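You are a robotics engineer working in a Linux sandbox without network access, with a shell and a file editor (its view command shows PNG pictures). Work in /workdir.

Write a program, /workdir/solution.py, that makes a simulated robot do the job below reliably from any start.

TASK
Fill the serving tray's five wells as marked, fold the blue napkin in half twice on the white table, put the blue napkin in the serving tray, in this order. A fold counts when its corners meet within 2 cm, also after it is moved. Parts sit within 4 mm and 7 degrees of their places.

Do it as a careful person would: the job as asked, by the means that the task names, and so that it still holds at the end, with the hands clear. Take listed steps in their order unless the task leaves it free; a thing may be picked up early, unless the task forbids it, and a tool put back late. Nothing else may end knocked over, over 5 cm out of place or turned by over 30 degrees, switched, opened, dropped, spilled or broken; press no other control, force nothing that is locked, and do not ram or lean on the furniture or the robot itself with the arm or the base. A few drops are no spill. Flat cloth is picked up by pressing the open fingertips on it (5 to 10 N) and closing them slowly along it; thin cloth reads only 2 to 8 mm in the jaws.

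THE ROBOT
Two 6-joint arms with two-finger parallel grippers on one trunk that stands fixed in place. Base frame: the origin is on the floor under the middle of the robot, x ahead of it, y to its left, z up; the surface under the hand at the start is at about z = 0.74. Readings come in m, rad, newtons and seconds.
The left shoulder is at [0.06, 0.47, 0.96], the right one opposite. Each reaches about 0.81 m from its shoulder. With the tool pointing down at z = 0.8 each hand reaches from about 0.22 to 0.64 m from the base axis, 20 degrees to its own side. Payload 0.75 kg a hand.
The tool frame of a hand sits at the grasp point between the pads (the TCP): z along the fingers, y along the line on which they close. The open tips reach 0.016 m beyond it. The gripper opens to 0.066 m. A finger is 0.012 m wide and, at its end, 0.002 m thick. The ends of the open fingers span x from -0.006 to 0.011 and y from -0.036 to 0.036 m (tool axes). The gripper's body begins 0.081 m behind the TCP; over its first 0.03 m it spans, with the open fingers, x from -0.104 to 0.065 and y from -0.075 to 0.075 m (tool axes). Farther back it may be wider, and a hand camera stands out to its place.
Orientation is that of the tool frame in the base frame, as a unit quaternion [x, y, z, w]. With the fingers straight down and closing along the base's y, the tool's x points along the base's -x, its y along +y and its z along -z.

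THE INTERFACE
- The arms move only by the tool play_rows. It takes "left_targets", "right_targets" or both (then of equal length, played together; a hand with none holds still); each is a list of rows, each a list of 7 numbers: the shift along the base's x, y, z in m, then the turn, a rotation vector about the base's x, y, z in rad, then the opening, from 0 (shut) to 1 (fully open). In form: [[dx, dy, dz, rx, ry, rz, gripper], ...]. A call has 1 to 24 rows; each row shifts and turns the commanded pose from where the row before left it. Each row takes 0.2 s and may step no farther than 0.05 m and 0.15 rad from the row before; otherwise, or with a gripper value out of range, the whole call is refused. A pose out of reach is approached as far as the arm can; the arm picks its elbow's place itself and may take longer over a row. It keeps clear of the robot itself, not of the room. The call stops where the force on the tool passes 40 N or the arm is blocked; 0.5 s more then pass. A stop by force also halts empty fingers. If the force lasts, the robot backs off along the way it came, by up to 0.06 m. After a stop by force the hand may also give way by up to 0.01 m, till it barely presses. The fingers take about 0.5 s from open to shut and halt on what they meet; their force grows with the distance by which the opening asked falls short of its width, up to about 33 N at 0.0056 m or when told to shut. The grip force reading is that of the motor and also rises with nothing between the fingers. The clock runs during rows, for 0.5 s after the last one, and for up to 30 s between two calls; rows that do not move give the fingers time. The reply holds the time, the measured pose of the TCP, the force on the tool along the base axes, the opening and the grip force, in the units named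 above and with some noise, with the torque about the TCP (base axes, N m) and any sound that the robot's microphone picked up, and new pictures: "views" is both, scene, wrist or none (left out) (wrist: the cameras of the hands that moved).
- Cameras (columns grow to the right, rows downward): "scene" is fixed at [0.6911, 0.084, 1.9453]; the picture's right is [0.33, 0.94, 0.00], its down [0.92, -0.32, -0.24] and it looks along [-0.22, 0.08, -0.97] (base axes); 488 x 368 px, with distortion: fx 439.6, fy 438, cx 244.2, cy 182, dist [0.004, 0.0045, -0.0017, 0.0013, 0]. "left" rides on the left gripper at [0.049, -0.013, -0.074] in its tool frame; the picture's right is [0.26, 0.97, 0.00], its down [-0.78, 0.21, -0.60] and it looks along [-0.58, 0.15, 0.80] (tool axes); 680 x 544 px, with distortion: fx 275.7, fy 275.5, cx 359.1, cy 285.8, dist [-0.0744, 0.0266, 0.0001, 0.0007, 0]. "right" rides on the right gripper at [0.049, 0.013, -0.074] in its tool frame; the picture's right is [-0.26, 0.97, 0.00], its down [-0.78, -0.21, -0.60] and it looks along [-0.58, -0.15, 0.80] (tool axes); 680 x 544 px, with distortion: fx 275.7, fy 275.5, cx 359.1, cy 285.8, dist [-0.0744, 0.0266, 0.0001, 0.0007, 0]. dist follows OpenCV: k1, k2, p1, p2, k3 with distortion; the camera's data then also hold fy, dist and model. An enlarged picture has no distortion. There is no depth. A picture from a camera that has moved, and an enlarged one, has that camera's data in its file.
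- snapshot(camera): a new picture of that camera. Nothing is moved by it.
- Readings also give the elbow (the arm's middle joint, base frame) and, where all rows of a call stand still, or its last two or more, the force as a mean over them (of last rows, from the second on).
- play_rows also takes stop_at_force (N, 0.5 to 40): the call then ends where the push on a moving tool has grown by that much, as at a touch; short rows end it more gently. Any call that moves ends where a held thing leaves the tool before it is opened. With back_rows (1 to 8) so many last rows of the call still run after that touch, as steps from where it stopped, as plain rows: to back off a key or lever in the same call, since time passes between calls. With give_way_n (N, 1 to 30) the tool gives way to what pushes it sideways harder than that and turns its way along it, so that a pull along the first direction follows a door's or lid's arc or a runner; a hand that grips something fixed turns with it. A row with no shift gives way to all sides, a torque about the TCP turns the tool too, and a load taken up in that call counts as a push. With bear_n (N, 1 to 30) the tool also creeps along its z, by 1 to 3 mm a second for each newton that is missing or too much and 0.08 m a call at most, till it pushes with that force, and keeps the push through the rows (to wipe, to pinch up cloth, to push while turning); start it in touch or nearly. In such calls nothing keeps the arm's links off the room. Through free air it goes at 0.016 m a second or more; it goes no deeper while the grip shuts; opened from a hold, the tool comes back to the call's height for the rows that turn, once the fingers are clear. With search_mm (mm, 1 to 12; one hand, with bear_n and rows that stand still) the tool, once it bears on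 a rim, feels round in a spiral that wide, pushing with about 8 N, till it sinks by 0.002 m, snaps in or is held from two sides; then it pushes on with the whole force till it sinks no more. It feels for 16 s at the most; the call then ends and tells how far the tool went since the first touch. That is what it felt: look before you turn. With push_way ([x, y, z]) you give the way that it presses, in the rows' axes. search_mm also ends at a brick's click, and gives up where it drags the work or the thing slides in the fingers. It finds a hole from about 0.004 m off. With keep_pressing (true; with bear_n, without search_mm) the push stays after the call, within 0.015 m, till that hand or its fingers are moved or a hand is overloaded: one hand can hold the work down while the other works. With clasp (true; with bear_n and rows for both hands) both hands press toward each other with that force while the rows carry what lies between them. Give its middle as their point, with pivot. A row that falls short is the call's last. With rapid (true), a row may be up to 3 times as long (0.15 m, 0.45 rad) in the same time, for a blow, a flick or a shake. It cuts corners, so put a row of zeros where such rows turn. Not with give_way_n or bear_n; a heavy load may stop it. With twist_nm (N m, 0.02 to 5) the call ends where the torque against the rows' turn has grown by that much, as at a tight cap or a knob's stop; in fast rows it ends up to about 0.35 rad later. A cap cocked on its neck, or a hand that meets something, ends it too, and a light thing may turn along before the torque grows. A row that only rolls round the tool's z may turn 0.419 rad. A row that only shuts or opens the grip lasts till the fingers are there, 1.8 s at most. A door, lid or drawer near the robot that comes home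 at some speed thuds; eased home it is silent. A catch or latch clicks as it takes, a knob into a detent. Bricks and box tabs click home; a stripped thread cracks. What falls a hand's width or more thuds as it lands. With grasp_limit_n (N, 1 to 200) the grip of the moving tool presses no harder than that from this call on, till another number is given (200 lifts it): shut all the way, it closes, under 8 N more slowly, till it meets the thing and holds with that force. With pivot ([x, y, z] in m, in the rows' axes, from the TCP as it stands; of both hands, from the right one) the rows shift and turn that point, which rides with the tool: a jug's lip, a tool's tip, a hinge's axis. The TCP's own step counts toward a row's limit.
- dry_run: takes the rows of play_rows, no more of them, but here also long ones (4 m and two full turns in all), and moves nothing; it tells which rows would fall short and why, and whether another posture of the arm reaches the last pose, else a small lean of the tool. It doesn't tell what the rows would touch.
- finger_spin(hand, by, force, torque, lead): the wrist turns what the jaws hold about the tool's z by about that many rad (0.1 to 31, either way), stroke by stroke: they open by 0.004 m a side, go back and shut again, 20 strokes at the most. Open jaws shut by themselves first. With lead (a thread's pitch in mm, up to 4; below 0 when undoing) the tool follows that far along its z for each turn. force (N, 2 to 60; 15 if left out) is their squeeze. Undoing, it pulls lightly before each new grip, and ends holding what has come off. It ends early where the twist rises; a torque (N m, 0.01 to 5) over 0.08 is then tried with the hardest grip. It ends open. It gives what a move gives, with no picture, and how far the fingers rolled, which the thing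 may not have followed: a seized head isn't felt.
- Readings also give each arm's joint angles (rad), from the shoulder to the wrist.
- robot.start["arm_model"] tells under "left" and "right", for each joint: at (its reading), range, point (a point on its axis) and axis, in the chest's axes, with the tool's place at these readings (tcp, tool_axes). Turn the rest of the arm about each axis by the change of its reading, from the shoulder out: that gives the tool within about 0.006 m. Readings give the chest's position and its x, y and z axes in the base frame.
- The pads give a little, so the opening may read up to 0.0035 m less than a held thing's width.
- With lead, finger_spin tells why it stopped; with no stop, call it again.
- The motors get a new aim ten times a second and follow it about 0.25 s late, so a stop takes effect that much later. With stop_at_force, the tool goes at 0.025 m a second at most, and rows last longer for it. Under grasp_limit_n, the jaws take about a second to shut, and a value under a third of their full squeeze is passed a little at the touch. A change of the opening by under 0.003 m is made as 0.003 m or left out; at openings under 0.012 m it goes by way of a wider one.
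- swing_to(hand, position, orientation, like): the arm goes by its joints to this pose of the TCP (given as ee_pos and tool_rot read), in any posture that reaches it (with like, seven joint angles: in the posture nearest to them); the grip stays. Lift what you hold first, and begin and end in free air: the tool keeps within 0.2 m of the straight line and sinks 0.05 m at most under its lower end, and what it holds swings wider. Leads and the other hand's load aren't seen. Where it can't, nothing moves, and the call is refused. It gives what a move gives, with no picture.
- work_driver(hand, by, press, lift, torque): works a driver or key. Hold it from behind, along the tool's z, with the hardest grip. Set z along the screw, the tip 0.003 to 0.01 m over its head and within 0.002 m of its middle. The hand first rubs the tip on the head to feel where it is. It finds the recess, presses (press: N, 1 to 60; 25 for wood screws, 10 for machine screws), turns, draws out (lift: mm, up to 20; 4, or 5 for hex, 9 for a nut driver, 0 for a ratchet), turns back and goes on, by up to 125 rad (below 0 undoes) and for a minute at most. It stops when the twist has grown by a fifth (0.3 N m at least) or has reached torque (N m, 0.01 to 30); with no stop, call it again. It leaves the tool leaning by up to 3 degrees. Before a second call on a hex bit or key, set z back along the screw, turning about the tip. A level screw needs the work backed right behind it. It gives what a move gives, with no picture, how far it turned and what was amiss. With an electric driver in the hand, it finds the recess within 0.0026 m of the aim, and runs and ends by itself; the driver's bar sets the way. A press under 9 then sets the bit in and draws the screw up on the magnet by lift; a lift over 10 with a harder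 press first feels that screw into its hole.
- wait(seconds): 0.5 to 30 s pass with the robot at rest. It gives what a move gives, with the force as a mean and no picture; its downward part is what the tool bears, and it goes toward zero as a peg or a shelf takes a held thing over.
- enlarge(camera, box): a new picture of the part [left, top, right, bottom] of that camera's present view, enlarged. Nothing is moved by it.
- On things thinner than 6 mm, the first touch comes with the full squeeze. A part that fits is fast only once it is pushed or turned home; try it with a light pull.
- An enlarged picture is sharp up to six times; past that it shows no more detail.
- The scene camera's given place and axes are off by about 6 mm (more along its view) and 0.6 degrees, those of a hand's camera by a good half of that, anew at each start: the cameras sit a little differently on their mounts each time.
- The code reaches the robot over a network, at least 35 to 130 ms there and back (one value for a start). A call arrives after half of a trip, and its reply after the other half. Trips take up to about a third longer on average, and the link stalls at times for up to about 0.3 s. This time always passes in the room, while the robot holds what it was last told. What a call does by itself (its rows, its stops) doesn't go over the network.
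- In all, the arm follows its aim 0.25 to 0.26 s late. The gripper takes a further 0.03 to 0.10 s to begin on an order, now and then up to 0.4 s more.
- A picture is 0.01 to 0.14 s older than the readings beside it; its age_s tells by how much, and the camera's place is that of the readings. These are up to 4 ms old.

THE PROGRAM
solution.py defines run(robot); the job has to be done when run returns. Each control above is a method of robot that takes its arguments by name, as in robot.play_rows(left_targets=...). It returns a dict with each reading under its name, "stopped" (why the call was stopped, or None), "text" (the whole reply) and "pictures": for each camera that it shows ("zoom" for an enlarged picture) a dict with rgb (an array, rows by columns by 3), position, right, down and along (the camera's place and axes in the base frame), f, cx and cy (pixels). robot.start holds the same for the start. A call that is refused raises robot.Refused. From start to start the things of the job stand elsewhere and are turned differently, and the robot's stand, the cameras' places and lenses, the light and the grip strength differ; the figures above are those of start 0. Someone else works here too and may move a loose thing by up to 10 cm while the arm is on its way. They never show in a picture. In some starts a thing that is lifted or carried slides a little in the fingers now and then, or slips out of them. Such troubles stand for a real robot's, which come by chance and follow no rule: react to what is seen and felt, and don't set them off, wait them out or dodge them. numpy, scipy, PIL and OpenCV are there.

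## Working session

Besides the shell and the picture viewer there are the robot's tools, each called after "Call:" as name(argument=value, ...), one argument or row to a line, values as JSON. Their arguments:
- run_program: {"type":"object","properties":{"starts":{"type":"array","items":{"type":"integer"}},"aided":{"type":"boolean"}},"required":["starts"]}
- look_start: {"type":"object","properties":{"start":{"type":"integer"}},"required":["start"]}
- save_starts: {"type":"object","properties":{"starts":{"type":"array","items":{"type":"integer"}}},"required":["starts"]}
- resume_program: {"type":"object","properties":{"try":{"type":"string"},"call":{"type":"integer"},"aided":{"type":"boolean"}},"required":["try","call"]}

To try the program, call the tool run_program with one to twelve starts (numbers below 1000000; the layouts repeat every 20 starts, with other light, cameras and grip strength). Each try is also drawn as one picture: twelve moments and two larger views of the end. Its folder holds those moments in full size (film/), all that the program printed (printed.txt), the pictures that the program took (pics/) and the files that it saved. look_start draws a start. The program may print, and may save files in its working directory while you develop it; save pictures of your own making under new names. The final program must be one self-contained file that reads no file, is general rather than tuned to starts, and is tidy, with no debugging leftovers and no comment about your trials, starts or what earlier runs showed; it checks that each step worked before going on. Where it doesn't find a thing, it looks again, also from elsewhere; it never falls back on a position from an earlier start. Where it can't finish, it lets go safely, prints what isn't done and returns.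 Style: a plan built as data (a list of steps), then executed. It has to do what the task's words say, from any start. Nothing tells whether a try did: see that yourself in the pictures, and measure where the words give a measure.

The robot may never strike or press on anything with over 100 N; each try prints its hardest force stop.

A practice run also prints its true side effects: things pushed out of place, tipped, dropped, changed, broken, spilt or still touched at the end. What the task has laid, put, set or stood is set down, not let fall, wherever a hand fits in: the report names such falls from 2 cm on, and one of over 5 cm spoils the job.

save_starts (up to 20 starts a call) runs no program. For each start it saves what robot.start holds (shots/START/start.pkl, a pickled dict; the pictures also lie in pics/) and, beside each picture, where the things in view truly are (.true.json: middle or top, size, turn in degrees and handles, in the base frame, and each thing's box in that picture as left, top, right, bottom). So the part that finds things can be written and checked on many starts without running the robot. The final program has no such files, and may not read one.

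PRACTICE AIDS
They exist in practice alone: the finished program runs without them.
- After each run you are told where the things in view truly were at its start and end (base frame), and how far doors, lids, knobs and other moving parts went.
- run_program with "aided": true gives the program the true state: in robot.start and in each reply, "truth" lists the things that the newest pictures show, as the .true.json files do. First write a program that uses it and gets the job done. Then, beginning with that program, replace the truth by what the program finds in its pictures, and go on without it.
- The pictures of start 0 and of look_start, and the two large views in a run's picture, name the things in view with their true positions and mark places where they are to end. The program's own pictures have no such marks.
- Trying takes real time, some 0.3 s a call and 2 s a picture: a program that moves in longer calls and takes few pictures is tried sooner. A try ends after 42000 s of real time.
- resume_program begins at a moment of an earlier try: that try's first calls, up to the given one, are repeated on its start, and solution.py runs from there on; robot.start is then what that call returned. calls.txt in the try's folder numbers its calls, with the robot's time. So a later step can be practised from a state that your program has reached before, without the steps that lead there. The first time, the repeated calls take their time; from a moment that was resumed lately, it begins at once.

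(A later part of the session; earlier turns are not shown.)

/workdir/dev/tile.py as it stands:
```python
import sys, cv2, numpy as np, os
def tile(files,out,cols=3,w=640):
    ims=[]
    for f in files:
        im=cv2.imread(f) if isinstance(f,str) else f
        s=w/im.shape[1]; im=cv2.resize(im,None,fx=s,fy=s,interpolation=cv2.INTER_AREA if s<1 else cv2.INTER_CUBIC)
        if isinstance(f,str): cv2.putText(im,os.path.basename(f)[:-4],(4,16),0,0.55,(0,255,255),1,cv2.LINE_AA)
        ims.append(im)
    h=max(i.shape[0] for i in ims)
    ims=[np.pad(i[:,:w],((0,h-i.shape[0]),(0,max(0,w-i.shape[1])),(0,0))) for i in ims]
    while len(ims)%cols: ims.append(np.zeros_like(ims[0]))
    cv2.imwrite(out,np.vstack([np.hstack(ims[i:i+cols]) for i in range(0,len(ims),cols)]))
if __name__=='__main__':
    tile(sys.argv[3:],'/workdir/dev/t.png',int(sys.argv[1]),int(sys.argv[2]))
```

```bash
cd /workdir && cat dev/base.py dev/scoop.py dev/e10.py
```

```text
PARK = {"left": pose([0.24, 0.56, 1.0], pointing_down(0.0)), "right": pose([0.24, -0.50, 1.0], pointing_down(0.0))}
DOWN = [0, 0, -1]
def table_points(low=(0.24, -0.34), high=(0.72, 0.24)):
    return grid([low[0], high[0]], [low[1], high[1]], [TABLE_Z])
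def park(body, arms, yaw=0.0):
    body.move({a: [a.leaning(raised(a.tool @ pose([0, 0, -0.03]), max(0, 0.90 - a.tool[2, 3])), spare=0.015), pose(PARK[a.name][:3, 3], pointing_down(yaw * (1 if a.name == "right" else -1)))] for a in arms}, step=0.049)
def look(body, tag, height=CLOTH_Z, points=None):
    c = Cloth(body.scene_view(table_points() if points is None else points), height); nap(tag)
    f, sides = c.box(); note("seen", 1e3 * f[:2, 3], np.degrees(heading(f[:3, 0])).round(1), 1e3 * sides, round(c.share, 3), len(c.squares)); return c
class Grip:
    def __init__(s, tool, opening, inward=None, sweep=0.0, tilt=(0, 0), hover=0.012):
        s.tool, s.opening, s.inward, s.sweep, s.tilt, s.hover = tool, opening, np.zeros(3) if inward is None else inward, sweep, np.radians(tilt), hover
    def at(s, share):
        """pose when the fingers have come this share of their way"""
        angle = s.tilt[0] + share * (s.tilt[1] - s.tilt[0])
        return nudged(s.tool, np.r_[s.inward * s.sweep * share * s.opening / 2, angle * np.cross(s.inward, UP)], apply(s.tool, TIP))
def pinch(body, cloth, grips, force, tilt=0.9, via=None, lift=0.04, rows=11):
    body.move({a: (via or {}).get(a, []) + [a.leaning(raised(g.at(0), 0.08), g.tool[:3, 1], 0.004)] for a, g in grips.items()}, {a: g.opening for a, g in grips.items()}, rest=1, views="wrist")
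    for a in grips: a.take_bearings(body.hand_view(a), lambda eye: cloth.edges)
    goals = {}
    for a, g in grips.items():
        t = g.at(0); out = level(a.bearing(t[:3, 3]))
        goals[a] = nudged(t, np.r_[UP * g.hover - (0.0015 + 0.00045 * force) * out, np.radians(tilt) * np.cross(UP, out)], apply(t, TIP))
    body.settle(goals, within=(0.0015, 0.006), tries=3)
    body.grip({a: g.opening for a, g in grips.items()}, rows=10, bear_n=force, push_way=DOWN, views="wrist")
    for a, g in grips.items():
        t = g.at(0); e = gap(t, a.tool); note("pressed", a.name, 1e3 * e[:3], np.degrees(e[3:]))
    ways, widths = {}, {}
    for a, g in grips.items():
        widths[a] = list(np.linspace(g.opening, 0.013, rows + 1)[1:]) + [0.0] * 4
        ways[a] = [nudged(a.aim, gap(g.at(0), g.at(1 - w / g.opening))) @ pose([0.001 * ((i + 1) % 2), 0, 0]) for i, w in enumerate(widths[a])]
    body.play(ways, widths, bear_n=force, push_way=DOWN, views="wrist")
    for a, g in grips.items():
        e = gap(g.at(1), a.tool); note("closed", a.name, 1e3 * e[:3], np.degrees(e[3:]), "WIDTH", round(a.width * 1e3, 1))
    nap("closed")
    body.move({a: raised(a.tool, lift) for a in grips}, step=0.02, rest=1, views="wrist")
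    for a in grips: a.aim = a.reading
    return all(a.width > 0.0012 for a in grips)
def carry(body, spots, origin, end, length, roll, extra=0.03, over=0.0, ratio=1.18, release=0.02, taut=0.0, hook=None, rolling=False, ridge=0.022):
    rel = {a: inverse(origin) @ t for a, t in spots.items()}
    rel = {a: pose(t[:3, 3] + [0, np.sign(t[1, 3]) * taut / 2, 0], t) for a, t in rel.items()}
    def at(frame): return {a: a.leaning(frame @ rel[a], frame[:3, 1] if rolling else None, spare=0.012) for a in spots}
    def go(frames, step, **k):
        poses = [at(f) for f in frames]; body.move({a: [p[a] for p in poses] for a in spots}, step=step, **k)
    def back(d, h, r=0.0): return end @ pose([-d, 0, h], turn([0, r, 0]))
    run = ratio * length + extra; high = length + 0.02 + over
    top = raised(pose(origin[:3, 3] + [-0.02, 0, 0], origin), high); start = back(run, high, roll / 2)
    go([between(origin, top, 0.5), top] + [between(top, start, k / 4) for k in range(1, 5)], 0.025, rest=2, views="both"); nap("hanging")
    if hook: hook()
    down = [back(run, length + 0.02, roll / 2)] * (over > 0)
    go(down + [back((run + extra) / 2, length / 2 + 0.017, roll * 0.75), back(extra, 0.014, roll), back(0, 0.004, roll)], 0.018, rest=1)
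    for a in spots: a.aim = a.reading
    go([back(0, 0.012, roll)], 0.02, rest=1, views="both"); nap("laid")
    for a in spots: a.aim = a.reading
    body.grip({a: release for a in spots})
    go([back(-ridge, 0.018, roll / 2), back(-ridge - 0.008, 0.05), back(-0.02, 0.1)], 0.015, views="wrist")
def run(robot):
    try: trial(robot)
    except Trouble as t: say("TROUBLE", t)
    except Exception:
        import traceback; say("CRASH", traceback.format_exc())
        if LOG is None: raise
def corners(): return np.array(TRUTH["blue napkin"]["own_corners"]) * 1e3
def worst(tag):
    if not TRUTH: return 0
    c = corners(); w = np.linalg.norm(c[:, None] - c, axis=2).max(); say("WORST", tag, round(w), (c - c.mean(0)).round().astype(int)[:, :2].tolist()); return w
def fold1(body, end, opening=0.047, taut=0.0, yaw1=0.0, away=False, extra=0.03, twist=0.0, bias=0.0):
    L, R = body.left, body.right
    park(body, (L, R), 0.8); c = look(body, "start"); w = Weave(c); map_truth(c)
    pts = {a: apply(w.frame, w.at(bias + side * twist, side * (HALF_SIDE - 0.018))) for a, side in ((L, 1), (R, -1))}
    across = heading(pts[R] - pts[L]); spots = {}
    for a, yaw in ((L, across), (R, across + np.pi)):
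        t = tip_at(pts[a], pointing_down(yaw)); spots[a] = a.leaning(t, t[:3, 1], 0.012)
    if not pinch(body, c, {a: Grip(t, opening) for a, t in spots.items()}, 4): raise Trouble("FAILED pinch 1")
    carry(body, spots, flat((pts[L] + pts[R]) / 2, across - np.pi / 2 + np.pi * away), flat(np.add(end, (L.shift + R.shift)[:2] / 2), np.pi + yaw1 + np.pi * away), 0.181 - opening / 2, np.radians(15), taut=taut, extra=extra)
    return w

SEEN = [np.eye(3)[:2]]
def corner_of(outline, frame, signs, reach=0.035):
    local = apply(inverse(frame), outline)[:, :2] * signs
    near = local[np.linalg.norm(local - local[local.sum(1).argmax()], axis=1) < reach]
    return apply(frame, np.r_[near.max(0) * signs, 0])
def map_truth(c):
    if not TRUTH: return
    f = c.box()[0]; seen = np.array([corner_of(c.outline, f, np.array(s), 0.01)[:2] for s in ((-1, 1), (-1, -1), (1, -1), (1, 1))])
    SEEN[0] = cv2.estimateAffinePartial2D(corners()[:, :2] / 1e3, seen, method=cv2.LMEDS)[0]
    note("truth map residual", 1e3 * (seen_corners()[:, :2] - seen).ravel())
def seen_corners():
    c = corners() / 1e3; return np.c_[np.c_[c[:, :2], np.ones(4)] @ SEEN[0].T, c[:, 2]]
HAND_BOXES = np.array([[[-0.026, -0.076, -0.098], [0.026, 0.076, -0.068]], [[-0.106, -0.023, -0.135], [-0.03, 0.023, -0.092]], [[0.02, -0.03, -0.088], [0.066, 0.03, -0.062]],
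                       [[-0.03, -0.03, -0.23], [0.03, 0.03, -0.098]], [[-0.027, -0.06, -0.068], [0.027, 0.06, -0.04]]])
HAND_POINTS = np.concatenate([grid(*np.linspace(low, high, 5).T) for low, high in HAND_BOXES])
def clearance(one, other):
    p = apply(inverse(one) @ other, HAND_POINTS)[:, None]
    return np.linalg.norm(np.maximum(np.maximum(HAND_BOXES[:, 0] - p, p - HAND_BOXES[:, 1]), 0), axis=2).min()
def keep(name, view):
    pickle.dump({k: (v.astype(np.uint8) if k == "rgb" else v) for k, v in view.__dict__.items() if k != "_blurred"}, open(f"{name}.pkl", "wb"))
def caught(grip_arm, which):
    tip = apply(grip_arm.tool, TIP); c = seen_corners()[which]
    note("corners from the tip", (1e3 * (c - tip)).round().astype(int).tolist(), "width", round(1e3 * grip_arm.width, 1))
    return bool((c[:, 2] > tip[2] - 0.028).all() and (np.linalg.norm(c - tip, axis=1) < 0.05).all())
def approach(body, nears, goals):
    """comes to the goals without turning back, making up for the lag seen on the way"""
    body.move(nears, step=0.02, rest=1)
    ways = {}
    for a, goal in goals.items():
        lag = gap(a.reading, a.aim); note("lag", a.name, 1e3 * lag[:3], np.degrees(lag[3:]))
        ways[a] = straight(a.aim, nudged(a.reading_for(goal), lag), 0.012); ways[a] += ways[a][-1:]
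    body.play(ways, views="wrist")
    for a, goal in goals.items(): e = gap(goal, a.tool); note("arrived", a.name, 1e3 * e[:3], np.degrees(e[3:]))
def dustpan(arm, tip, way, lean, opening):
    """rear fingertip at tip; the fingers lean so that they point along the heading way"""
    ahead = level(way); tilt = turn(np.cross(ahead, UP) * lean)
    return tip_at(tip + tilt @ ahead * opening / 2, tilt @ pointing_down(way - arm.hand * np.pi / 2))
def rear_tip(arm, tool=None, width=None):
    tool = arm.tool if tool is None else tool
    return apply(tool, TIP + [0, -arm.hand * (arm.width if width is None else width) / 2, 0])
def border(outline, point, outward, width=0.008):
    """the outline's outermost place on the line through point along outward"""
    offsets = outline - point; near = abs(offsets @ np.cross(UP, outward)) < width; reach = offsets[near] @ outward
    return point + outward * np.median(reach[reach > reach.max() - 0.006])
def end_frame(outline, along, length=0.11):
    """frame at the far corner of the end that along points to: y along, x across"""
    for _ in range(2):
        part = outline[outline @ along > (outline @ along).max() - length]
        box = cv2.boxPoints(cv2.minAreaRect(part[:, :2].astype(np.float32))); along = level(heading(along) + wrap(4 * (heading(box[1] - box[0]) - heading(along))) / 4)
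    return along
def state(tag, arm, goal, axes):
    say("AT", tag, "tip off", 1e3 * axes @ (rear_tip(arm) - goal), "corners", (1e3 * (seen_corners() - rear_tip(arm) * [1, 1, 0] - UP * TABLE_Z) @ axes.T).round().astype(int).tolist(), "top", TRUTH["blue napkin"]["top_z"], "w", round(1e3 * arm.width, 1))
def glide(body, arm, tools, step, opening=None, force=None):
    way = body.route(arm, tools, step); way += way[-1:]
    if force: way[-1] = way[-1] @ pose([0.001, 0, 0])
    body.play({arm: way}, None if opening is None else {arm: opening}, views="wrist", **(dict(bear_n=force, push_way=DOWN) if force else {}))
class Hold:
    """a flat grip on the napkin's end: spot is the cloth's point at the fingertips, as it lay"""
    def __init__(s, arm, spot, across, inward, angle):
        s.arm, s.spot, s.across, s.inward = arm, spot, across, inward
        s.flat = dustpan(arm, spot, heading(across) + arm.hand * angle, np.pi / 2, 0)
    def at(s, point, flip, inward=None):
        """the tool with its tips at the point and the held edge turned up by flip"""
        yaw = 0 if inward is None else heading(inward) - heading(s.inward)
        return tip_at(point, turn(UP * yaw) @ turn(np.cross(UP, s.inward) * np.radians(flip)) @ s.flat[:3, :3])
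def scoop(body, arm, c, v, via):
    frame, sides = c.box(); across, inward = frame[:3, 0], frame[:3, 1] * arm.hand; axes = np.array([across, inward, UP]); lean, w = np.radians(v["lean"]), v["opening"]
    middle = frame[:3, 3]; nose = border(c.outline, middle, -across); side = border(c.outline, nose + 0.02 * across, -inward)
    nose = border(c.outline, side + inward * v["entry"], -across)
    far = (c.outline[(c.outline - side) @ inward < 0.05] - nose) @ across; width = far.max(); note("nose", 1e3 * nose, "side", 1e3 * side, "width", 1e3 * width)
    def way(angle): return heading(across) + arm.hand * np.radians(angle)
    first = way(v["first"]); ahead = level(way(v["first"] / 2)); start = nose - 0.014 * ahead
    body.move({arm: via}, {arm: w}); body.swing(arm, dustpan(arm, nose + 0.03 * across + UP * 0.11, first, lean, w), -1)
    body.move({arm: dustpan(arm, nose + 0.02 * across + UP * 0.07, first, lean, w)}, rest=1, views="wrist")
    arm.take_bearings(body.hand_view(arm), lambda eye: c.edges)
    for h, back in ((0.028, 0.008), (0.010, 0.0)):
        glide(body, arm, [dustpan(arm, start - back * ahead + UP * h, first, lean, w)], 0.02); state("hover", arm, start, axes); arm.aim = arm.reading
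    body.grip({arm: w}, rows=7, bear_n=v["force"], push_way=DOWN, views="wrist"); state("down", arm, start, axes)
    floor = rear_tip(arm)[2]
    def low(p, lift=0.0): return p * [1, 1, 0] + UP * (floor + lift)
    under = nose + v["under"] * ahead
    glide(body, arm, [dustpan(arm, low(under, v["dip"]), first, lean, w)], v["step"]); state("in", arm, under, axes)
    def along(a): return border(c.outline, nose + a * across, -inward, 0.012) + inward * (v["depth"] + v["hidden"] * a / 0.18)
    turned = way(v["plough"])
    glide(body, arm, [dustpan(arm, low(under + s * (along(0.045) - under), v["dip"] + s * v["rise"]), first + s * (turned - first), lean, w) for s in np.linspace(0, 1, 11)[1:]], 0.01); state("turned", arm, along(0.045), axes)
    stops = np.linspace(0.045, width - v["from"], 5)[1:]
    glide(body, arm, [dustpan(arm, low(along(a), v["dip"] + v["rise"]), turned, lean, w) for a in stops], v["slide"]); state("slid", arm, along(stops[-1]), axes)
    if v["grip"] != v["plough"]:
        glide(body, arm, [dustpan(arm, low(along(stops[-1]), v["dip"] + v["rise"]), turned + s * (way(v["grip"]) - turned), lean, w) for s in (0.33, 0.66, 1)], 0.01); turned = way(v["grip"])
    arm.aim = arm.reading
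    spot = rear_tip(arm); widths = list(np.linspace(w, 0.013, 5)[1:]) + [0.0] * 3; shares = [0.3, 0.55, 0.8, 1, 1, 1, 1]
    tools = [dustpan(arm, spot + UP * 0.008 * s, turned, lean + s * (np.radians(47) - lean), x) for s, x in zip(shares, widths)]
    body.play({arm: [arm.reading_for(t) @ pose([0.001 * (i % 2), 0, 0]) for i, t in enumerate(tools)]}, {arm: widths}, views="wrist"); state("shut", arm, spot, axes)
    return Hold(arm, rear_tip(arm) * [1, 1, 0] + UP * TABLE_Z, across, inward, np.radians(v["grip"]))
def lift(body, hold, which):
    arm = hold.arm; bearing = arm.bearing(hold.spot); now = heading(arm.tool[:3, 2])
    body.move({arm: dustpan(arm, hold.spot + UP * 0.045, bearing + np.clip(wrap(now - bearing), -0.3, 0.3), np.radians(52), 0)}, step=0.02, rest=1, views="wrist"); good = held(arm, which)
    if not body.bend(arm, dustpan(arm, hold.spot + UP * 0.10 - 0.01 * hold.inward, bearing, np.radians(20), 0), 1, views="wrist"): raise Trouble("wrist not back")
    return good and held(arm, which)
def let_go(body, arm, outward, opening=0.046):
    widths = [0.014, 0.025, 0.036, opening]
    body.play({arm: [nudged(arm.aim, np.r_[outward * (x / 2 + 0.003), 0, 0, 0]) for x in widths]}, {arm: widths}, views="wrist"); nap("opened")
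    body.move({arm: [arm.leaning(raised(arm.tool, h), spare=0.004) for h in (0.03, 0.08)]}, step=0.02, views="wrist")
def spread(tag, along):
    c = seen_corners() * 1e3; w = np.linalg.norm(c[:, None] - c, axis=2).max(); axes = np.array([along, np.cross(along, UP), UP])
    say("SPREAD", tag, round(w), ((c - c.mean(0) * [1, 1, 0] - [0, 0, 740]) @ axes.T).round().astype(int).tolist()); return w
def held(arm, which):
    c = seen_corners()[which]; say("HELD", (1e3 * (apply(inverse(arm.tool), c) - TIP)).round().astype(int).tolist(), "w", round(1e3 * arm.width, 1))
    return arm.width > 0.0008 and (np.linalg.norm(c - rear_tip(arm), axis=1) < 0.11).all() and (c[:, 2] > TABLE_Z + 0.01).all()
def fold2(body, v):
    R = body.right
    for attempt in range(2):
        park(body, (body.left, R) if attempt == 0 else (R,), 0.0); c = look(body, "fold1", TABLE_Z + 0.0035, table_points((0.26, -0.32), (0.6, 0.18))); before = seen_corners()
        hold = scoop(body, R, c, v, [pose([0.38, -0.26, 0.92], pointing_down(-0.8))]); spot, across, along = hold.spot, hold.across, hold.inward
        offset = before[[1, 2]].mean(0) - spot; e, d = offset @ across, -offset @ along; note("corner across, depth", 1e3 * e, 1e3 * d)
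        def at(s, h, flip): return R.leaning(hold.at(spot + along * s + UP * h, flip, along), spare=0.008)
        if lift(body, hold, [1, 2]): break
        body.move({R: [at(-0.03, 0.06, 80), at(-0.05, 0.012, 70)]}, step=0.02); let_go(body, R, -along); v = {**v, **v["retry"]}
    else: raise Trouble("no flat grip")
    body.move({R: [at(-0.02, 0.16, 75), at(-0.03, 0.205, 80)]}, step=0.025, rest=1, views="wrist"); held(R, [1, 2])
    body.move({R: [at(0.03, 0.185, 85), at(0.07, 0.155, 90)]}, step=0.025, rest=1, views="both")
    c = look(body, "drawn", TABLE_Z + 0.0035, table_points((0.26, -0.32), (0.6, 0.18))); along = end_frame(c.outline, along); across = np.cross(along, UP); note("heading", np.degrees(heading(along)))
    def goal(): return (seen_corners()[[0, 3]].mean(0) - e * across - (d + v["extra"]) * along) * [1, 1, 0] + UP * TABLE_Z
    spot = goal(); note("goal", 1e3 * spot)
    body.move({R: [at(-0.075, 0.12, 90), at(-0.03, 0.065, (90 + v["last"]) / 2), at(-0.012, 0.035, v["last"])]}, step=0.018, rest=1, views="both"); spread("low", along); R.aim = R.reading; spot = goal()
    body.move({R: at(0, 0.009, v["last"])}, step=0.01, rest=2, views="both"); R.aim = R.reading; state("laid", R, spot, np.array([across, along, UP])); spread("laid", along)
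    let_go(body, R, along); park(body, (R,), 0.0)
    c = look(body, "fold2", TABLE_Z + 0.006, table_points((0.26, -0.32), (0.6, 0.1))); spread("fold2", along); return c
def transport(body, c, v):
    L = body.left
    for attempt in range(2):
        hold = scoop(body, L, c, v, [pose([0.38, 0.08, 0.94], pointing_down(0.8))]); spot, inward = hold.spot, hold.inward; spread("shut", -inward)
        def at(s, h, flip, side=0.0): return L.leaning(hold.at(spot + (inward + side * np.cross(UP, inward)) * s + UP * h, flip, inward), spare=0.008)
        if lift(body, hold, [0, 1, 2, 3]): break
        body.move({L: [at(-0.02, 0.06, 80), at(-0.04, 0.012, 70)]}, step=0.02); let_go(body, L, -inward); park(body, (L,), 0.0); v = {**v, **v["retry"]}
        c = look(body, "again", TABLE_Z + 0.006, table_points((0.26, -0.32), (0.6, 0.1))); spread("again", -inward)
    else: raise Trouble("no flat grip on four")
    body.move({L: [at(0.0, 0.2, 80), at(0.0, 0.27, 90)]}, step=0.03, rest=1, views="both"); held(L, [0, 1, 2, 3])
    spot, inward = np.array([0.345, 0.09, TABLE_Z]) + L.shift * [1, 1, 0], level(np.radians(-25)); k = -v["skew"]
    body.move({L: at(0.19, 0.26, 90, k)}, step=0.03, rest=1, views="both"); body.scene_view(table_points((0.3, -0.2), (0.6, 0.2)))
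    body.move({L: [at(0.18, 0.2, 90, k), at(0.1, 0.1, 80, k), at(0.025, 0.024, 70, k), at(0, 0.012, 70)]}, step=0.018, rest=1, views="both"); L.aim = L.reading; spread("laid", -inward)
    let_go(body, L, -inward); park(body, (L,), 0.0)
    look(body, "moved", TABLE_Z + 0.006, table_points((0.26, -0.2), (0.6, 0.2))); spread("moved", -inward)
STARTS = [0, 1, 2, 3, 4, 5, 8, 9, 10, 11, 15, 18]
def trial(robot):
    s = start_number(); body = Body(Spy(robot)); k = STARTS.index(s)
    v = {"lean": 57, "opening": 0.055, "force": 3, "step": 0.0035, "slide": 0.008, "hidden": 0.009, "from": 0.045, "extra": 0.003,
         **({"entry": 0.028, "first": 0, "under": 0.022}, {"entry": 0.012, "first": 30, "under": 0.018}, {"entry": 0.018, "first": 15, "under": 0.018})[k % 3],
         "plough": (45, 55)[k // 3 % 2], "grip": (55, 55, 70, 70)[k // 3], "depth": (0.012, 0.016)[k % 2], "dip": (0.0, -0.002)[k // 2 % 2], "rise": (0.002, 0.005)[k // 6], "last": (90, 100)[k // 2 % 2]}
    v["retry"] = {"force": 5, "depth": 0.02, "under": 0.026, "entry": 0.03, "first": 0, "dip": -0.003}
    say("VARIANT", v)
    fold1(body, (0.364, -0.06))
    c = fold2(body, v)
    transport(body, c, {**v, "hidden": 0.0, "opening": 0.062, "from": 0.05, "depth": v["depth"] + 0.005, "grip": (90, 70)[k % 2], "skew": (0.0, 0.45)[k // 2 % 2]})
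```

```bash
cd /workdir && cat dev/pic.py dev/sum.py dev/fake.py dev/t12.py dev/offl.py dev/util.py && python3 dev/pic.py 4 450 022:0,1,2,3,4,5,8,9,10,11,15,18:zoom:3
```

```text
"""usage: pic.py COLS WIDTH run:starts:kind:indices ...   e.g. 007:3,4:zoom:-1"""
import sys, glob, os, cv2; sys.path.insert(0,'/workdir/dev')
from tile import tile
if os.path.exists('/workdir/dev/t.png'): os.remove('/workdir/dev/t.png')
ims=[]
for a in sys.argv[3:]:
    run,starts,kinds,idx=a.split(':')
    for s in starts.split(','):
      for kind in kinds.split(','):
        d=glob.glob(f'/workdir/runs/{run}_start{s}*')
        d=[x for x in d if x.endswith(f'start{s}')] or d
        fs=sorted(glob.glob(d[0]+f'/pics/*_{kind}.png'))
        for i in (range(len(fs)) if idx=='all' else map(int,idx.split(','))):
            if not -len(fs)<=i<len(fs): continue
            im=cv2.imread(fs[i]); im=cv2.LUT(im,((__import__('numpy').arange(256)/255)**0.8*255).astype('uint8')); cv2.putText(im,f's{s} {os.path.basename(fs[i])[:-4]}',(4,24),0,0.8*im.shape[1]/680,(0,255,255),2,cv2.LINE_AA); ims.append(im)
tile(ims,'/workdir/dev/t.png',int(sys.argv[1]),int(sys.argv[2]))
import sys,re,glob
run=sys.argv[1]; pat=sys.argv[2] if len(sys.argv)>2 else '.'; 
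for d in sorted(glob.glob(f'/workdir/runs/{run}_start*'),key=lambda x:int(x.split('start')[-1])):
    s=d.split('start')[-1]
    if len(sys.argv)>3 and s not in sys.argv[3].split(','): continue
    print('==',s)
    for l in open(d+'/log.txt'):
        if re.search(pat,l):
            m=re.match(r'\s*NAPKIN (.*?) (\[\[.*\]\]) (\S+) (\S+) d03.*d13 (.*)',l)
            if m:
                c=eval(m.group(2)); print('  ',m.group(1).ljust(8),' '.join('%d,%d,%d'%(p[0],p[1],p[2]-740) for p in c),'| d',*m.group(5).split()[:2])
            else: print('  ',l.strip()[:230])
"""kinematic stand-in for the robot: checks code paths, reach and clearances"""
import sys, numpy as np, offl, util, cv2
class Fake:
    class Refused(Exception): pass
    def __init__(s, S, n, zooms=()):
        s.S = S; s.start = offl.start(n); s.arms = {h: S.Arm(h, s.start) for h in S.HANDS}; s.cmd = {h: a.reading for h, a in s.arms.items()}; s.w = {h: 0.066 for h in S.HANDS}; s.t = 0; s.zooms = list(zooms); s.n = 0; s.wr = {h: 1 for h in S.HANDS}; s.q = {}
    def reply(s, pictures={}):
        r = dict(t=s.t, text="", stopped=None, pictures=pictures)
        for h, a in s.arms.items():
            q = s.q[h] = a.angles_for(s.cmd[h], s.wr[h]); r.update({h + "_ee_pos": s.cmd[h][:3, 3], h + "_tool_rot": s.S.Rotation.from_matrix(s.cmd[h][:3, :3]).as_quat(), h + "_joint angles": np.insert(q, 2, 0), h + "_width": max(s.w[h], 0.002), h + "_contact_force": [0, 0, 0], h + "_wrist_torque": [0, 0, 0]})
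        return r
    def play_rows(s, views=None, bear_n=None, **k):
        S = s.S; s.n += 1; warn = {}
        n = max(len(k.get(h + "_targets", [])) for h in S.HANDS); assert 1 <= n <= 24
        for i in range(n):
            for h, a in s.arms.items():
                if h + "_targets" not in k: continue
                row = np.array(k[h + "_targets"][i]); assert np.linalg.norm(row[:3]) <= 0.05 and np.linalg.norm(row[3:6]) <= 0.15
                s.cmd[h] = t = S.nudged(s.cmd[h], row[:6]); s.w[h] = row[6] * 0.066
                tips = S.apply(t, S.TIP + np.array([[0, -0.5, 0], [0, 0.5, 0]]) * s.w[h])
                if bear_n: s.cmd[h] = t = S.raised(t, max(-0.004, 0.741 - tips[:, 2].min()))
                p = S.apply(t, S.HAND_POINTS[:500]); s.wr[h] = min((1, -1), key=lambda x: abs(a.angles_for(t, x) - s.q.get(h, a.angles)).max()); q = a.angles_for(t, s.wr[h]); jump = abs(q - s.q.get(h, q)).max(); s.q[h] = q
                for name, bad in (("span", a.span(t) - S.LONGEST_SPAN), ("joints", max((a.limits[:, 0] + 0.08 - q).max(), (q - a.limits[:, 1] + 0.08).max())), ("plate", np.minimum(0.192 - p[:, 0], 0.84 - p[:, 2]).max()), ("table", 0.745 - p[:, 2].min()), ("jump", jump - 0.6), ("singular", 0.15 - abs(q[4]))):
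                    if bad > 0: warn[h, name] = max(warn.get((h, name), 0), round(bad, 3))
            c = S.clearance(s.cmd["left"], s.cmd["right"])
            if c < 0.045: warn["hands"] = min(warn.get("hands", 1), round(c, 3))
        s.t += 0.5 + 0.2 * n
        if warn: print("WARN call", s.n, warn)
        return s.reply({h: s.start["pictures"][h] for h in S.HANDS})
    def swing_to(s, hand, position, orientation, like):
        s.n += 1; s.t += 2; s.cmd[hand] = s.S.pose(position, s.S.Rotation.from_quat(orientation).as_matrix()); s.wr[hand] = np.sign(like[5]); return s.reply()
    def snapshot(s, camera): s.n += 1; return s.reply({camera: s.start["pictures"][camera]})
    def enlarge(s, camera, box):
        s.n += 1; z = s.zooms.pop(0) if len(s.zooms) > 1 else s.zooms[0]; z, shift = z if isinstance(z, tuple) else (z, (0, 0))
        p = util.loadpic(z); p["position"] = p["position"] + [*shift, 0]; return s.reply({"zoom": p})
import sys; sys.path.insert(0,'dev')
import numpy as np, offl, fake, util
S=offl.load('dev/base.py','dev/scoop.py','dev/e10.py')
S.Arm.take_bearings=lambda *a,**k: True; S.start_number=lambda:int(sys.argv[1]); S.held=lambda *a:True
Z='runs/019_start0/pics/'
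import glob; z=sorted(glob.glob(Z+'*zoom.png'))
f=fake.Fake(S,0,[z[0],(z[1],(0.022,0.01)),(z[1],(0.022,-0.11)),(sorted(glob.glob('runs/018_start3/pics/*zoom.png'))[-1],(0.11,-0.01))])
S.TRUTH['blue napkin']=util.truth(0)['blue napkin']
look=S.look
def look2(body,tag,*a):
    c=look(body,tag,*a); T=S.TRUTH['blue napkin']
    if tag=='fold1': T['own_corners']=[[.53,.134,.741],[.53,-.229,.741],[.53,-.238,.741],[.53,.126,.741]]
    if tag=='drawn': T['own_corners']=[[.53,.015,.741],[.53,-.229,.9],[.53,-.238,.9],[.53,.005,.741]]
    return c
S.look=look2; S.trace=lambda b,r,p: print(f.n,round(r['t'],1),[(a.name,(1e3*S.rear_tip(a)).round(),np.degrees(a.angles).round()) for a in p])
S.say=lambda *a:None if a[0] in('AT','SPREAD') or 'NAPKIN' in a[0] else print(*a)
S.trial(f)
"""offline harness: loads src + extras, builds arms from a saved start"""
import sys, glob, types, pickle
sys.path.insert(0,'/workdir/dev')
def load(*extra):
    m=types.ModuleType('S'); 
    for f in sorted(glob.glob('/workdir/src/[a-z]_*.py'))+list(extra): exec(compile(open(f).read(),f,'exec'),m.__dict__)
    return m
def start(s): return pickle.load(open(f'/workdir/shots/{s}/start.pkl','rb'))
import json, pickle, numpy as np, cv2
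np.set_printoptions(precision=4,suppress=True,linewidth=200)
def loadpic(path):
    path=path[:-4] if path.endswith('.png') else path
    p=json.load(open(path+'.json'))
    for k in ('position','right','down','along','dist'):
        if k in p: p[k]=np.array(p[k],float)
    p['rgb']=cv2.imread(path+'.png')[:,:,::-1].copy()
    return p
def start(s): return pickle.load(open(f'/workdir/shots/{s}/start.pkl','rb'))
def truth(s):
    T={}
    for t in json.load(open(f'/workdir/shots/{s}/pics/000_scene.true.json'))['things']: T.setdefault(t['name'],t)
    return T
def proj(p,X):
    X=np.asarray(X,float); d=X-p['position']
    z=d@p['along']; x=d@p['right']/z; y=d@p['down']/z
    if 'dist' in p:
        k1,k2,p1,p2,k3=p['dist']; r=x*x+y*y; g=1+r*(k1+r*(k2+r*k3))
        x,y=x*g+2*p1*x*y+p2*(r+2*x*x), y*g+p1*(r+2*y*y)+2*p2*x*y
    return np.stack([p['f']*x+p['cx'],p.get('fy',p['f'])*y+p['cy']],-1)
def ortho(p,c,yaw,z,xr,yr,res):
    a=np.radians(yaw); u=np.arange(xr[0],xr[1],res); v=np.arange(yr[1],yr[0],-res)
    U,V=np.meshgrid(u,v)
    X=np.stack([c[0]+U*np.cos(a)-V*np.sin(a),c[1]+U*np.sin(a)+V*np.cos(a),U*0+z],-1)
    m=proj(p,X).astype(np.float32)
    return cv2.remap(p['rgb'],m[...,0],m[...,1],cv2.INTER_CUBIC)
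def scatter(x,y,c=None,title='',w=320,h=300):
    im=np.full((h,w,3),255,np.uint8);x=np.array(x);y=np.array(y)
    fx=lambda v:int(30+(v-x.min())/(np.ptp(x)+1e-12)*(w-40));fy=lambda v:int(h-25-(v-y.min())/(np.ptp(y)+1e-12)*(h-50))
    cv2.line(im,(fx(0),0),(fx(0),h),(200,200,200));cv2.line(im,(0,fy(0)),(w,fy(0)),(200,200,200))
    pal=[(255,0,0),(0,0,255),(0,160,0),(200,0,200),(0,160,200),(100,100,100),(0,0,0)]
    for i in range(len(x)): cv2.circle(im,(fx(x[i]),fy(y[i])),2,pal[int(c[i])%7] if c is not None else pal[0],-1)
    cv2.putText(im,f'{title} y[{y.min():.3g},{y.max():.3g}]',(2,12),0,0.42,(0,0,0));cv2.putText(im,f'x[{x.min():.3g},{x.max():.3g}]',(2,h-5),0,0.42,(0,0,0))
    return im
```

View /workdir/dev/t.png

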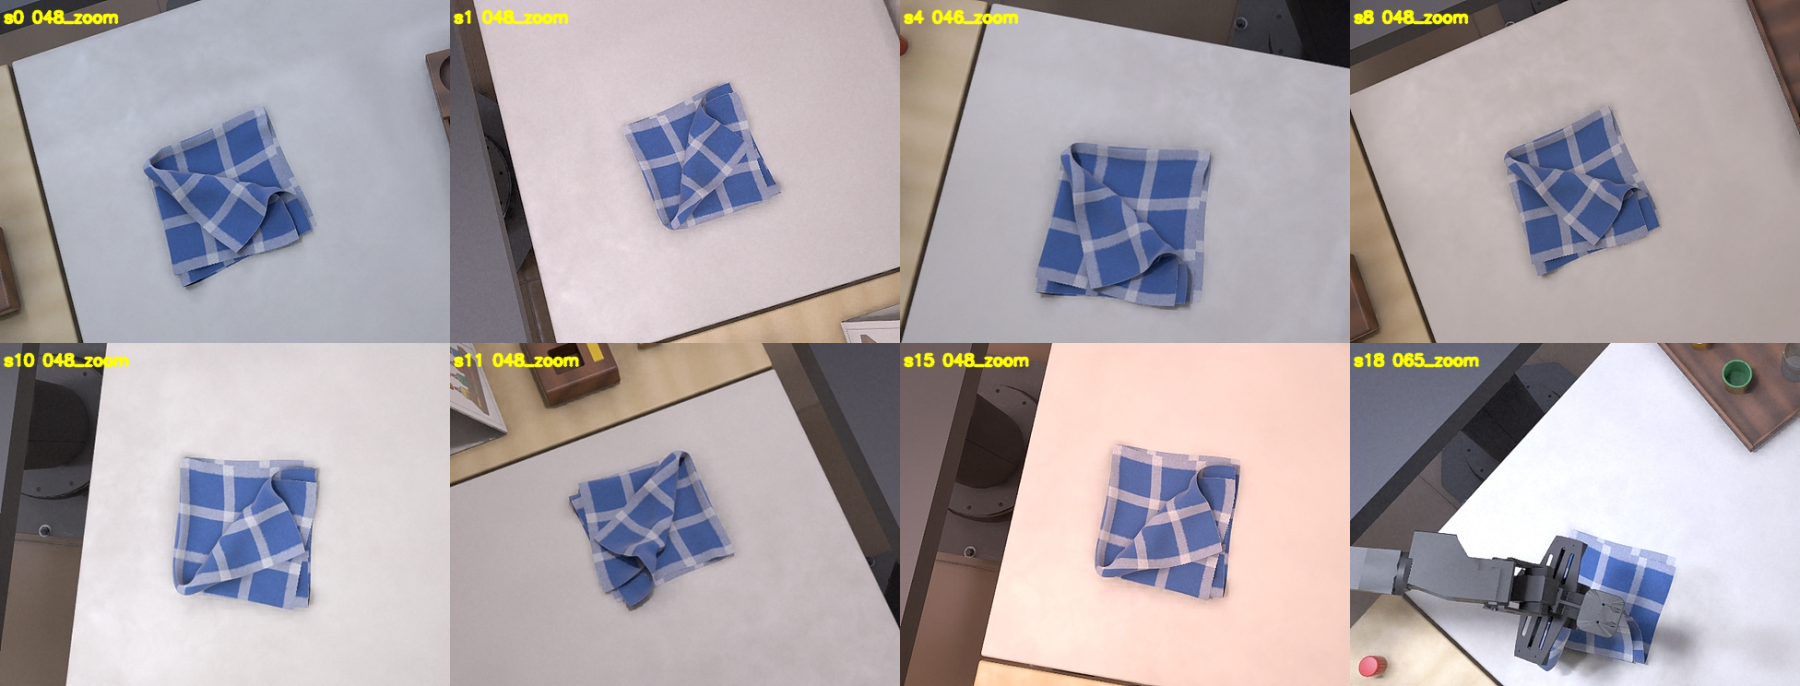

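```bash
cd /workdir && python3 dev/sum.py 022 'VARIANT|SPREAD|HELD|TROUBLE|bend|CRASH' | cut -c1-200 && python3 dev/pic.py 4 450 022:0,1,4,8,10,11,15:zoom:-2,-1
```

```text
== 0
   VARIANT {'lean': 57, 'opening': 0.055, 'force': 3, 'step': 0.0035, 'slide': 0.008, 'hidden': 0.009, 'from': 0.045, 'extra': 0.003, 'entry': 0.028, 'first': 0, 'under': 0.022, 'plough': 45, 'grip': 
   HELD [[-42, -1, 18], [-46, 7, 10]] w 1.9
   bend [ 22.3  31.1 123.7 -40.6 -31.2 107.6] [ 29.5  22.6 103.1   0.2  33.7  86.5] [ 28.7  24.1 102.9   0.3  33.6  86.1] 8
   HELD [[-43, -6, 19], [-50, -1, 12]] w 1.9
   HELD [[-37, -21, 16], [-46, -7, 11]] w 1.9
   SPREAD low 60 [[22, -2, 1], [-20, 2, 39], [-18, 2, 45], [15, -2, 2]]
   SPREAD laid 41 [[17, -1, 1], [-15, 2, 24], [-12, 2, 31], [10, -2, 2]]
   SPREAD fold2 30 [[11, -3, 1], [-16, 6, 9], [2, 1, 5], [4, -3, 2]]
   SPREAD shut 27 [[10, -2, 12], [-15, 6, 7], [1, 0, 16], [4, -4, 11]]
   HELD [[-51, 6, -15], [-56, -9, 12], [-50, -8, -9], [-49, -2, -10]] w 2.3
   bend [ 41.5  51.7  75.7 -98.2 -20.5 176.4] [46.8 58.7 35.7  1.9 64.2 89.9] [46.9 58.9 35.1  1.6 64.5 90.5] 20
   HELD [[-50, 1, -19], [-61, -4, 15], [-52, -9, -12], [-48, -7, -13]] w 2.3
   HELD [[-50, 9, -18], [10, 95, 252], [-51, -4, -11], [-50, -3, -12]] w 2.3
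   SPREAD laid 303 [[78, 23, 29], [-206, -77, 1], [63, 29, 27], [65, 25, 27]]
   SPREAD moved 322 [[88, 21, 1], [-218, -75, 1], [61, 29, 3], [69, 25, 2]]
== 1
   VARIANT {'lean': 57, 'opening': 0.055, 'force': 3, 'step': 0.0035, 'slide': 0.008, 'hidden': 0.009, 'from': 0.045, 'extra': 0.003, 'entry': 0.012, 'first': 30, 'under': 0.018, 'plough': 45, 'grip':
   HELD [[-41, 5, 15], [-45, 11, 2]] w 2.0
   bend [ 22.6  32.  121.1 -45.9 -29.7 111.3] [ 30.   23.9 100.6  -0.   35.5  85. ] [ 29.4  25.3 100.7  -0.4  35.7  85.1] 9
   HELD [[-42, -3, 15], [-47, 1, 3]] w 1.8
   HELD [[-41, -4, 15], [-45, -1, 3]] w 1.8
   SPREAD low 64 [[23, -2, 1], [-23, 2, 40], [-17, -2, 51], [16, 1, 2]]
   SPREAD laid 40 [[15, -3, 1], [-17, 4, 23], [-5, -1, 33], [8, 0, 2]]
   SPREAD fold2 23 [[8, -4, 1], [-13, 5, 4], [5, 0, 8], [1, 0, 2]]
   SPREAD shut 22 [[8, -2, 2], [-13, 5, 5], [4, 0, 10], [1, -2, 6]]
   HELD [[-31, 2, 11], [-29, -6, 30], [-31, -4, 11], [-29, -2, 15]] w 2.0
   TROUBLE a pose is out of the arm's reach
== 2
   VARIANT {'lean': 57, 'opening': 0.055, 'force': 3, 'step': 0.0035, 'slide': 0.008, 'hidden': 0.009, 'from': 0.045, 'extra': 0.003, 'entry': 0.018, 'first': 15, 'under': 0.018, 'plough': 45, 'grip':
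   HELD [[-143, 14, 80], [-150, 9, 73]] w 1.8
   bend [ 29.   24.5 143.5 -34.2 -41.9  96.5] [ 38.8   8.6 125.5  -2.9  25.6  89.6] [ 38.6   9.4 126.4  -3.5  24.9  90.2] 7
   HELD [[-130, 0, 61], [-137, -6, 52]] w 2.4
   bend [ 23.   23.3 149.3 -32.5 -45.8  93.1] [ 33.9   4.3 131.6  -3.2  23.7  90.2] [ 33.8   5.2 132.6  -3.7  23.7  90.3] 7
   TROUBLE no flat grip
== 3
   VARIANT {'lean': 57, 'opening': 0.055, 'force': 3, 'step': 0.0035, 'slide': 0.008, 'hidden': 0.009, 'from': 0.045, 'extra': 0.003, 'entry': 0.028, 'first': 0, 'under': 0.022, 'plough': 55, 'grip': 
   HELD [[-115, 4, 66], [-119, -1, 57]] w 2.1
   bend [ 25.7  25.6 139.  -36.3 -37.4 105. ] [ 35.4  11.2 120.9   1.2  29.4  91.2] [ 35.7  12.2 121.3   0.   29.6  92.6] 8
   HELD [[-138, 12, 78], [-145, 7, 71]] w 1.8
   bend [ 19.9  23.8 146.7 -34.5 -42.5 100.2] [ 31.2   5.6 129.4   1.4  26.5  91. ] [ 31.7   6.1 130.5   0.3  26.5  91.4] 8
   TROUBLE a pose is out of the arm's reach
== 4
   VARIANT {'lean': 57, 'opening': 0.055, 'force': 3, 'step': 0.0035, 'slide': 0.008, 'hidden': 0.009, 'from': 0.045, 'extra': 0.003, 'entry': 0.012, 'first': 30, 'under': 0.018, 'plough': 55, 'grip':
   HELD [[-40, -2, 12], [-43, 8, -1]] w 2.0
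   bend [ 23.6  32.  121.3 -48.2 -32.  114.1] [ 30.8  23.6 101.1  -3.8  33.   89.3] [ 30.3  25.6 100.7  -5.3  33.4  90.5] 9
   HELD [[-35, -13, 14], [-45, 1, 2]] w 2.0
   HELD [[-34, -17, 10], [-42, 1, 1]] w 2.0
   SPREAD low 76 [[30, -1, 1], [-35, 1, 42], [-17, 1, 49], [22, -1, 2]]
   SPREAD laid 49 [[20, -1, 1], [-19, 0, 30], [-13, 1, 33], [12, 0, 2]]
   SPREAD fold2 28 [[12, -4, 1], [-14, 6, 9], [-2, 1, 14], [4, -3, 2]]
   SPREAD shut 27 [[12, -4, 10], [-14, 5, 10], [-1, 1, 16], [3, -3, 14]]
   HELD [[-48, 9, -15], [-55, -7, 11], [-52, -5, -6], [-48, 2, -8]] w 3.1
   bend [  41.4   55.2   71.2 -103.   -19.7  174.9] [47.2 70.1 13.7 -2.7 77.9 90.7] [47.2 69.3 16.4 -2.9 76.3 91.6] 23
   HELD [[-48, 4, -17], [-57, 0, 21], [-51, -6, -6], [-47, -3, -11]] w 2.8
   HELD [[-49, 9, -16], [-40, 140, 248], [-51, -3, -5], [-48, 2, -10]] w 2.8
   SPREAD laid 287 [[76, 2, 35], [-210, -8, 19], [65, 6, 25], [69, 0, 28]]
   SPREAD moved 301 [[83, 2, 1], [-217, -8, 19], [65, 5, 11], [69, 1, 3]]
== 5
   VARIANT {'lean': 57, 'opening': 0.055, 'force': 3, 'step': 0.0035, 'slide': 0.008, 'hidden': 0.009, 'from': 0.045, 'extra': 0.003, 'entry': 0.018, 'first': 15, 'under': 0.018, 'plough': 55, 'grip':
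   HELD [[-74, 55, 121], [-83, 58, 124]] w 1.9
   bend [ 21.6  31.4 122.1 -47.4 -31.2 113.5] [ 29.2  23.2 101.8   0.8  34.3  85. ] [ 28.2  25.3 101.1  -0.8  34.5  85.5] 9
   HELD [[-56, 38, 90], [-63, 49, 85]] w 1.5
   bend [ 16.4  40.2 101.2 -65.4 -23.5 135.2] [22.3 38.6 74.3  0.5 46.3 85.7] [23.4 41.4 72.6 -0.5 47.8 86.6] 12
   TROUBLE no flat grip
== 8
   VARIANT {'lean': 57, 'opening': 0.055, 'force': 3, 'step': 0.0035, 'slide': 0.008, 'hidden': 0.009, 'from': 0.045, 'extra': 0.003, 'entry': 0.028, 'first': 0, 'under': 0.022, 'plough': 45, 'grip': 
   HELD [[-46, 0, 19], [-46, 21, 1]] w 1.9
   bend [ 22.   31.  123.6 -47.5 -30.6 113.3] [ 29.7  22.2 103.6  -1.   34.8  86.9] [ 29.4  23.5 103.6  -2.4  35.   87.4] 9
   HELD [[-49, -4, 19], [-55, 10, 3]] w 2.2
   HELD [[-48, -20, 12], [-52, -16, 0]] w 1.9
   SPREAD low 53 [[20, -5, 1], [-18, 5, 30], [-12, 4, 42], [10, -4, 2]]
   SPREAD laid 35 [[13, -5, 1], [-12, 5, 18], [-5, 3, 30], [4, -3, 2]]
   SPREAD fold2 27 [[10, -6, 1], [-15, 7, 2], [4, 4, 4], [1, -4, 2]]
   SPREAD shut 27 [[10, -6, 1], [-14, 6, 2], [5, 5, 3], [0, -5, 2]]
   HELD [[-22, 14, 23], [-25, -3, 44], [-31, 7, 28], [-20, 7, 30]] w 0.0
   bend [  40.4   58.4   66.7 -103.4  -22.2  175.2] [46.5 76.7  0.  -0.8 83.2 88.5] [46.3 65.9 23.8 -0.4 71.2 89.1] 26
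   SPREAD again 27 [[10, -6, 1], [-14, 6, 2], [5, 5, 3], [0, -5, 2]]
   SPREAD shut 18 [[6, -7, 14], [-4, 9, 11], [0, 3, 9], [-2, -5, 8]]
   HELD [[-16, 1, -2], [-22, -5, 26], [-25, -1, 8], [-17, 0, 9]] w 2.2
   bend [43.5 57.8 62.6 60.7 20.1 14.6] [48.2 76.8  0.  -0.8 83.1 88.5] [ 50.3  64.1  26.3 -11.   68.6 101.3] 13
   HELD [[-16, 1, -1], [-20, -17, 20], [-25, 0, 9], [-16, 0, 9]] w 2.2
   HELD [[-16, 2, -1], [34, 142, 232], [-25, -1, 9], [-15, 1, 9]] w 2.2
   SPREAD laid 302 [[73, 23, 39], [-210, -79, 16], [68, 33, 29], [69, 24, 29]]
   SPREAD moved 322 [[86, 21, 1], [-221, -75, 16], [66, 29, 1], [69, 25, 2]]
== 9
   VARIANT {'lean': 57, 'opening': 0.055, 'force': 3, 'step': 0.0035, 'slide': 0.008, 'hidden': 0.009, 'from': 0.045, 'extra': 0.003, 'entry': 0.012, 'first': 30, 'under': 0.018, 'plough': 45, 'grip':
   HELD [[-169, 35, 105], [-173, 29, 98]] w 0.0
   bend [ 25.7  22.6 149.2 -36.5 -44.3  97.7] [ 38.5   3.2 132.5   3.9  25.4  85.6] [ 38.4   3.9 133.2   3.6  25.3  85.9] 9
   TROUBLE a pose is out of the arm's reach
== 10
   VARIANT {'lean': 57, 'opening': 0.055, 'force': 3, 'step': 0.0035, 'slide': 0.008, 'hidden': 0.009, 'from': 0.045, 'extra': 0.003, 'entry': 0.018, 'first': 15, 'under': 0.018, 'plough': 45, 'grip':
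   HELD [[-40, 2, 10], [-38, 19, -6]] w 2.0
   bend [ 22.6  30.7 124.3 -40.5 -29.7 104.7] [ 29.7  22.3 103.6  -1.   35.   84.7] [ 29.2  23.6 103.8  -1.8  34.7  85.2] 8
   HELD [[-41, -2, 10], [-46, 8, -5]] w 2.0
   HELD [[-39, -17, 6], [-45, -4, -5]] w 2.0
   SPREAD low 60 [[23, -1, 1], [-21, 1, 36], [-16, -1, 46], [13, 1, 2]]
   SPREAD laid 41 [[17, -2, 1], [-15, 1, 20], [-11, -1, 31], [8, 2, 2]]
   SPREAD fold2 29 [[12, -3, 1], [-15, 3, 8], [1, 0, 12], [3, 1, 2]]
   SPREAD shut 26 [[11, -3, 9], [-15, 4, 9], [2, 0, 16], [3, 0, 11]]
   HELD [[-42, 0, -11], [-44, -11, 18], [-42, -11, -2], [-45, -7, -2]] w 2.4
   bend [  40.8   53.    73.  -100.9  -20.2  176.6] [46.2 62.1 29.1  4.3 70.4 84.5] [ 47.3  57.3  41.1 175.5 -58.6 -88.6] 21
   TROUBLE wrist not back
== 11
   VARIANT {'lean': 57, 'opening': 0.055, 'force': 3, 'step': 0.0035, 'slide': 0.008, 'hidden': 0.009, 'from': 0.045, 'extra': 0.003, 'entry': 0.028, 'first': 0, 'under': 0.022, 'plough': 55, 'grip': 
   HELD [[-48, 10, -6], [-52, 15, -10]] w 1.8
   bend [ 20.8  30.4 123.5 -43.2 -31.3 113.7] [ 28.9  21.5 103.8   7.   34.9  83.5] [ 28.3  23.2 103.5   5.9  35.2  84.3] 10
   HELD [[-51, -5, -3], [-54, -4, -4]] w 2.0
   HELD [[-48, -14, -7], [-52, 2, -7]] w 1.8
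   SPREAD low 68 [[24, -1, 1], [-24, 1, 49], [-17, 1, 52], [17, -1, 2]]
   SPREAD laid 50 [[18, -3, 1], [-21, 4, 31], [-9, 0, 36], [12, -2, 2]]
   SPREAD fold2 43 [[2, 1, 1], [-16, 11, 5], [18, -14, 13], [-4, 2, 2]]
   SPREAD shut 41 [[3, 0, 2], [-16, 11, 1], [16, -11, 15], [-3, 0, 2]]
   HELD [[-42, 6, 7], [-45, -9, 26], [-35, 3, -15], [-40, 3, 13]] w 2.0
   bend [ 42.7  51.3  76.  -99.  -16.7 176.3] [47.5 59.4 33.7 -0.1 67.3 91.2] [47.6 59.9 31.7 -0.8 69.2 91.1] 19
   HELD [[-27, 23, -14], [-46, -19, 47], [-32, 4, -13], [-20, 29, 8]] w 1.8
   HELD [[-26, 27, -2], [76, 55, 265], [-30, 3, -12], [-18, 30, 11]] w 2.0
   SPREAD laid 268 [[68, 21, 20], [-190, -53, 21], [65, 10, 39], [58, 22, 20]]
   SPREAD moved 280 [[71, 18, 1], [-198, -54, 19], [74, 12, 4], [53, 24, 2]]
== 15
   VARIANT {'lean': 57, 'opening': 0.055, 'force': 3, 'step': 0.0035, 'slide': 0.008, 'hidden': 0.009, 'from': 0.045, 'extra': 0.003, 'entry': 0.012, 'first': 30, 'under': 0.018, 'plough': 55, 'grip':
   HELD [[-37, 4, 2], [-40, 18, -8]] w 2.0
   bend [ 21.7  30.7 123.7 -41.4 -31.  113.1] [ 29.1  22.2 103.1   1.7  34.2  89.8] [ 29.2  23.1 104.    0.   33.8  91.2] 8
   HELD [[-38, -2, 3], [-45, 5, -6]] w 1.8
   HELD [[-37, -10, 0], [-44, -2, -7]] w 2.0
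   SPREAD low 57 [[22, 0, 1], [-21, -2, 39], [-15, 0, 43], [15, 1, 2]]
   SPREAD laid 40 [[16, 1, 1], [-17, -2, 24], [-9, -1, 29], [10, 2, 2]]
   SPREAD fold2 30 [[12, 1, 1], [-17, 0, 9], [0, -3, 13], [5, 2, 2]]
   SPREAD shut 29 [[13, -1, 11], [-16, 0, 13], [-2, -2, 22], [6, 2, 13]]
   HELD [[-54, 0, -15], [-50, -15, 13], [-47, -16, -8], [-54, -12, -9]] w 2.5
   bend [ 43.9  51.3  76.4 -96.6 -19.1 175.9] [48.8 58.8 35.5  1.8 63.9 90.9] [49.  60.1 32.6  1.1 65.3 91.8] 19
   HELD [[-49, 18, -20], [-52, -12, 33], [-47, -2, -13], [-53, 0, -14]] w 2.5
   HELD [[-25, 38, -15], [18, 69, 272], [-44, 6, -12], [-39, 24, -13]] w 2.5
   SPREAD laid 246 [[72, -17, 33], [-171, -30, 2], [44, 36, 29], [55, 11, 3]]
   SPREAD moved 258 [[82, -13, 1], [-175, -33, 2], [45, 37, 8], [48, 9, 1]]
== 18
   VARIANT {'lean': 57, 'opening': 0.055, 'force': 3, 'step': 0.0035, 'slide': 0.008, 'hidden': 0.009, 'from': 0.045, 'extra': 0.003, 'entry': 0.018, 'first': 15, 'under': 0.018, 'plough': 55, 'grip':
   HELD [[-68, 53, 126], [-79, 50, 118]] w 3.6
   bend [ 20.8  31.3 121.7 -39.3 -27.  113.1] [ 28.   23.6 100.9   6.   38.2  87.1] [ 27.6  24.8 101.3   5.8  37.9  86.8] 9
   HELD [[-20, 37, 6], [-23, 36, -7]] w 1.8
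   bend [ 15.9  39.  103.3 -54.5 -19.7 131.6] [21.6 37.3 76.6  5.7 48.8 87.5] [21.6 39.2 76.   5.3 50.  87.4] 11
   HELD [[-25, 26, -5], [-27, 23, -17]] w 1.8
   HELD [[-53, 3, -4], [-59, 24, -16]] w 1.8
   SPREAD low 73 [[10, 2, 1], [-4, -2, 62], [-3, -8, 72], [-3, 7, 2]]
   SPREAD laid 55 [[5, 4, 1], [0, -2, 42], [3, -9, 52], [-9, 8, 1]]
   SPREAD fold2 46 [[5, 3, 1], [1, -3, 22], [5, -9, 40], [-11, 9, 1]]
   CRASH Traceback (most recent call last):
```

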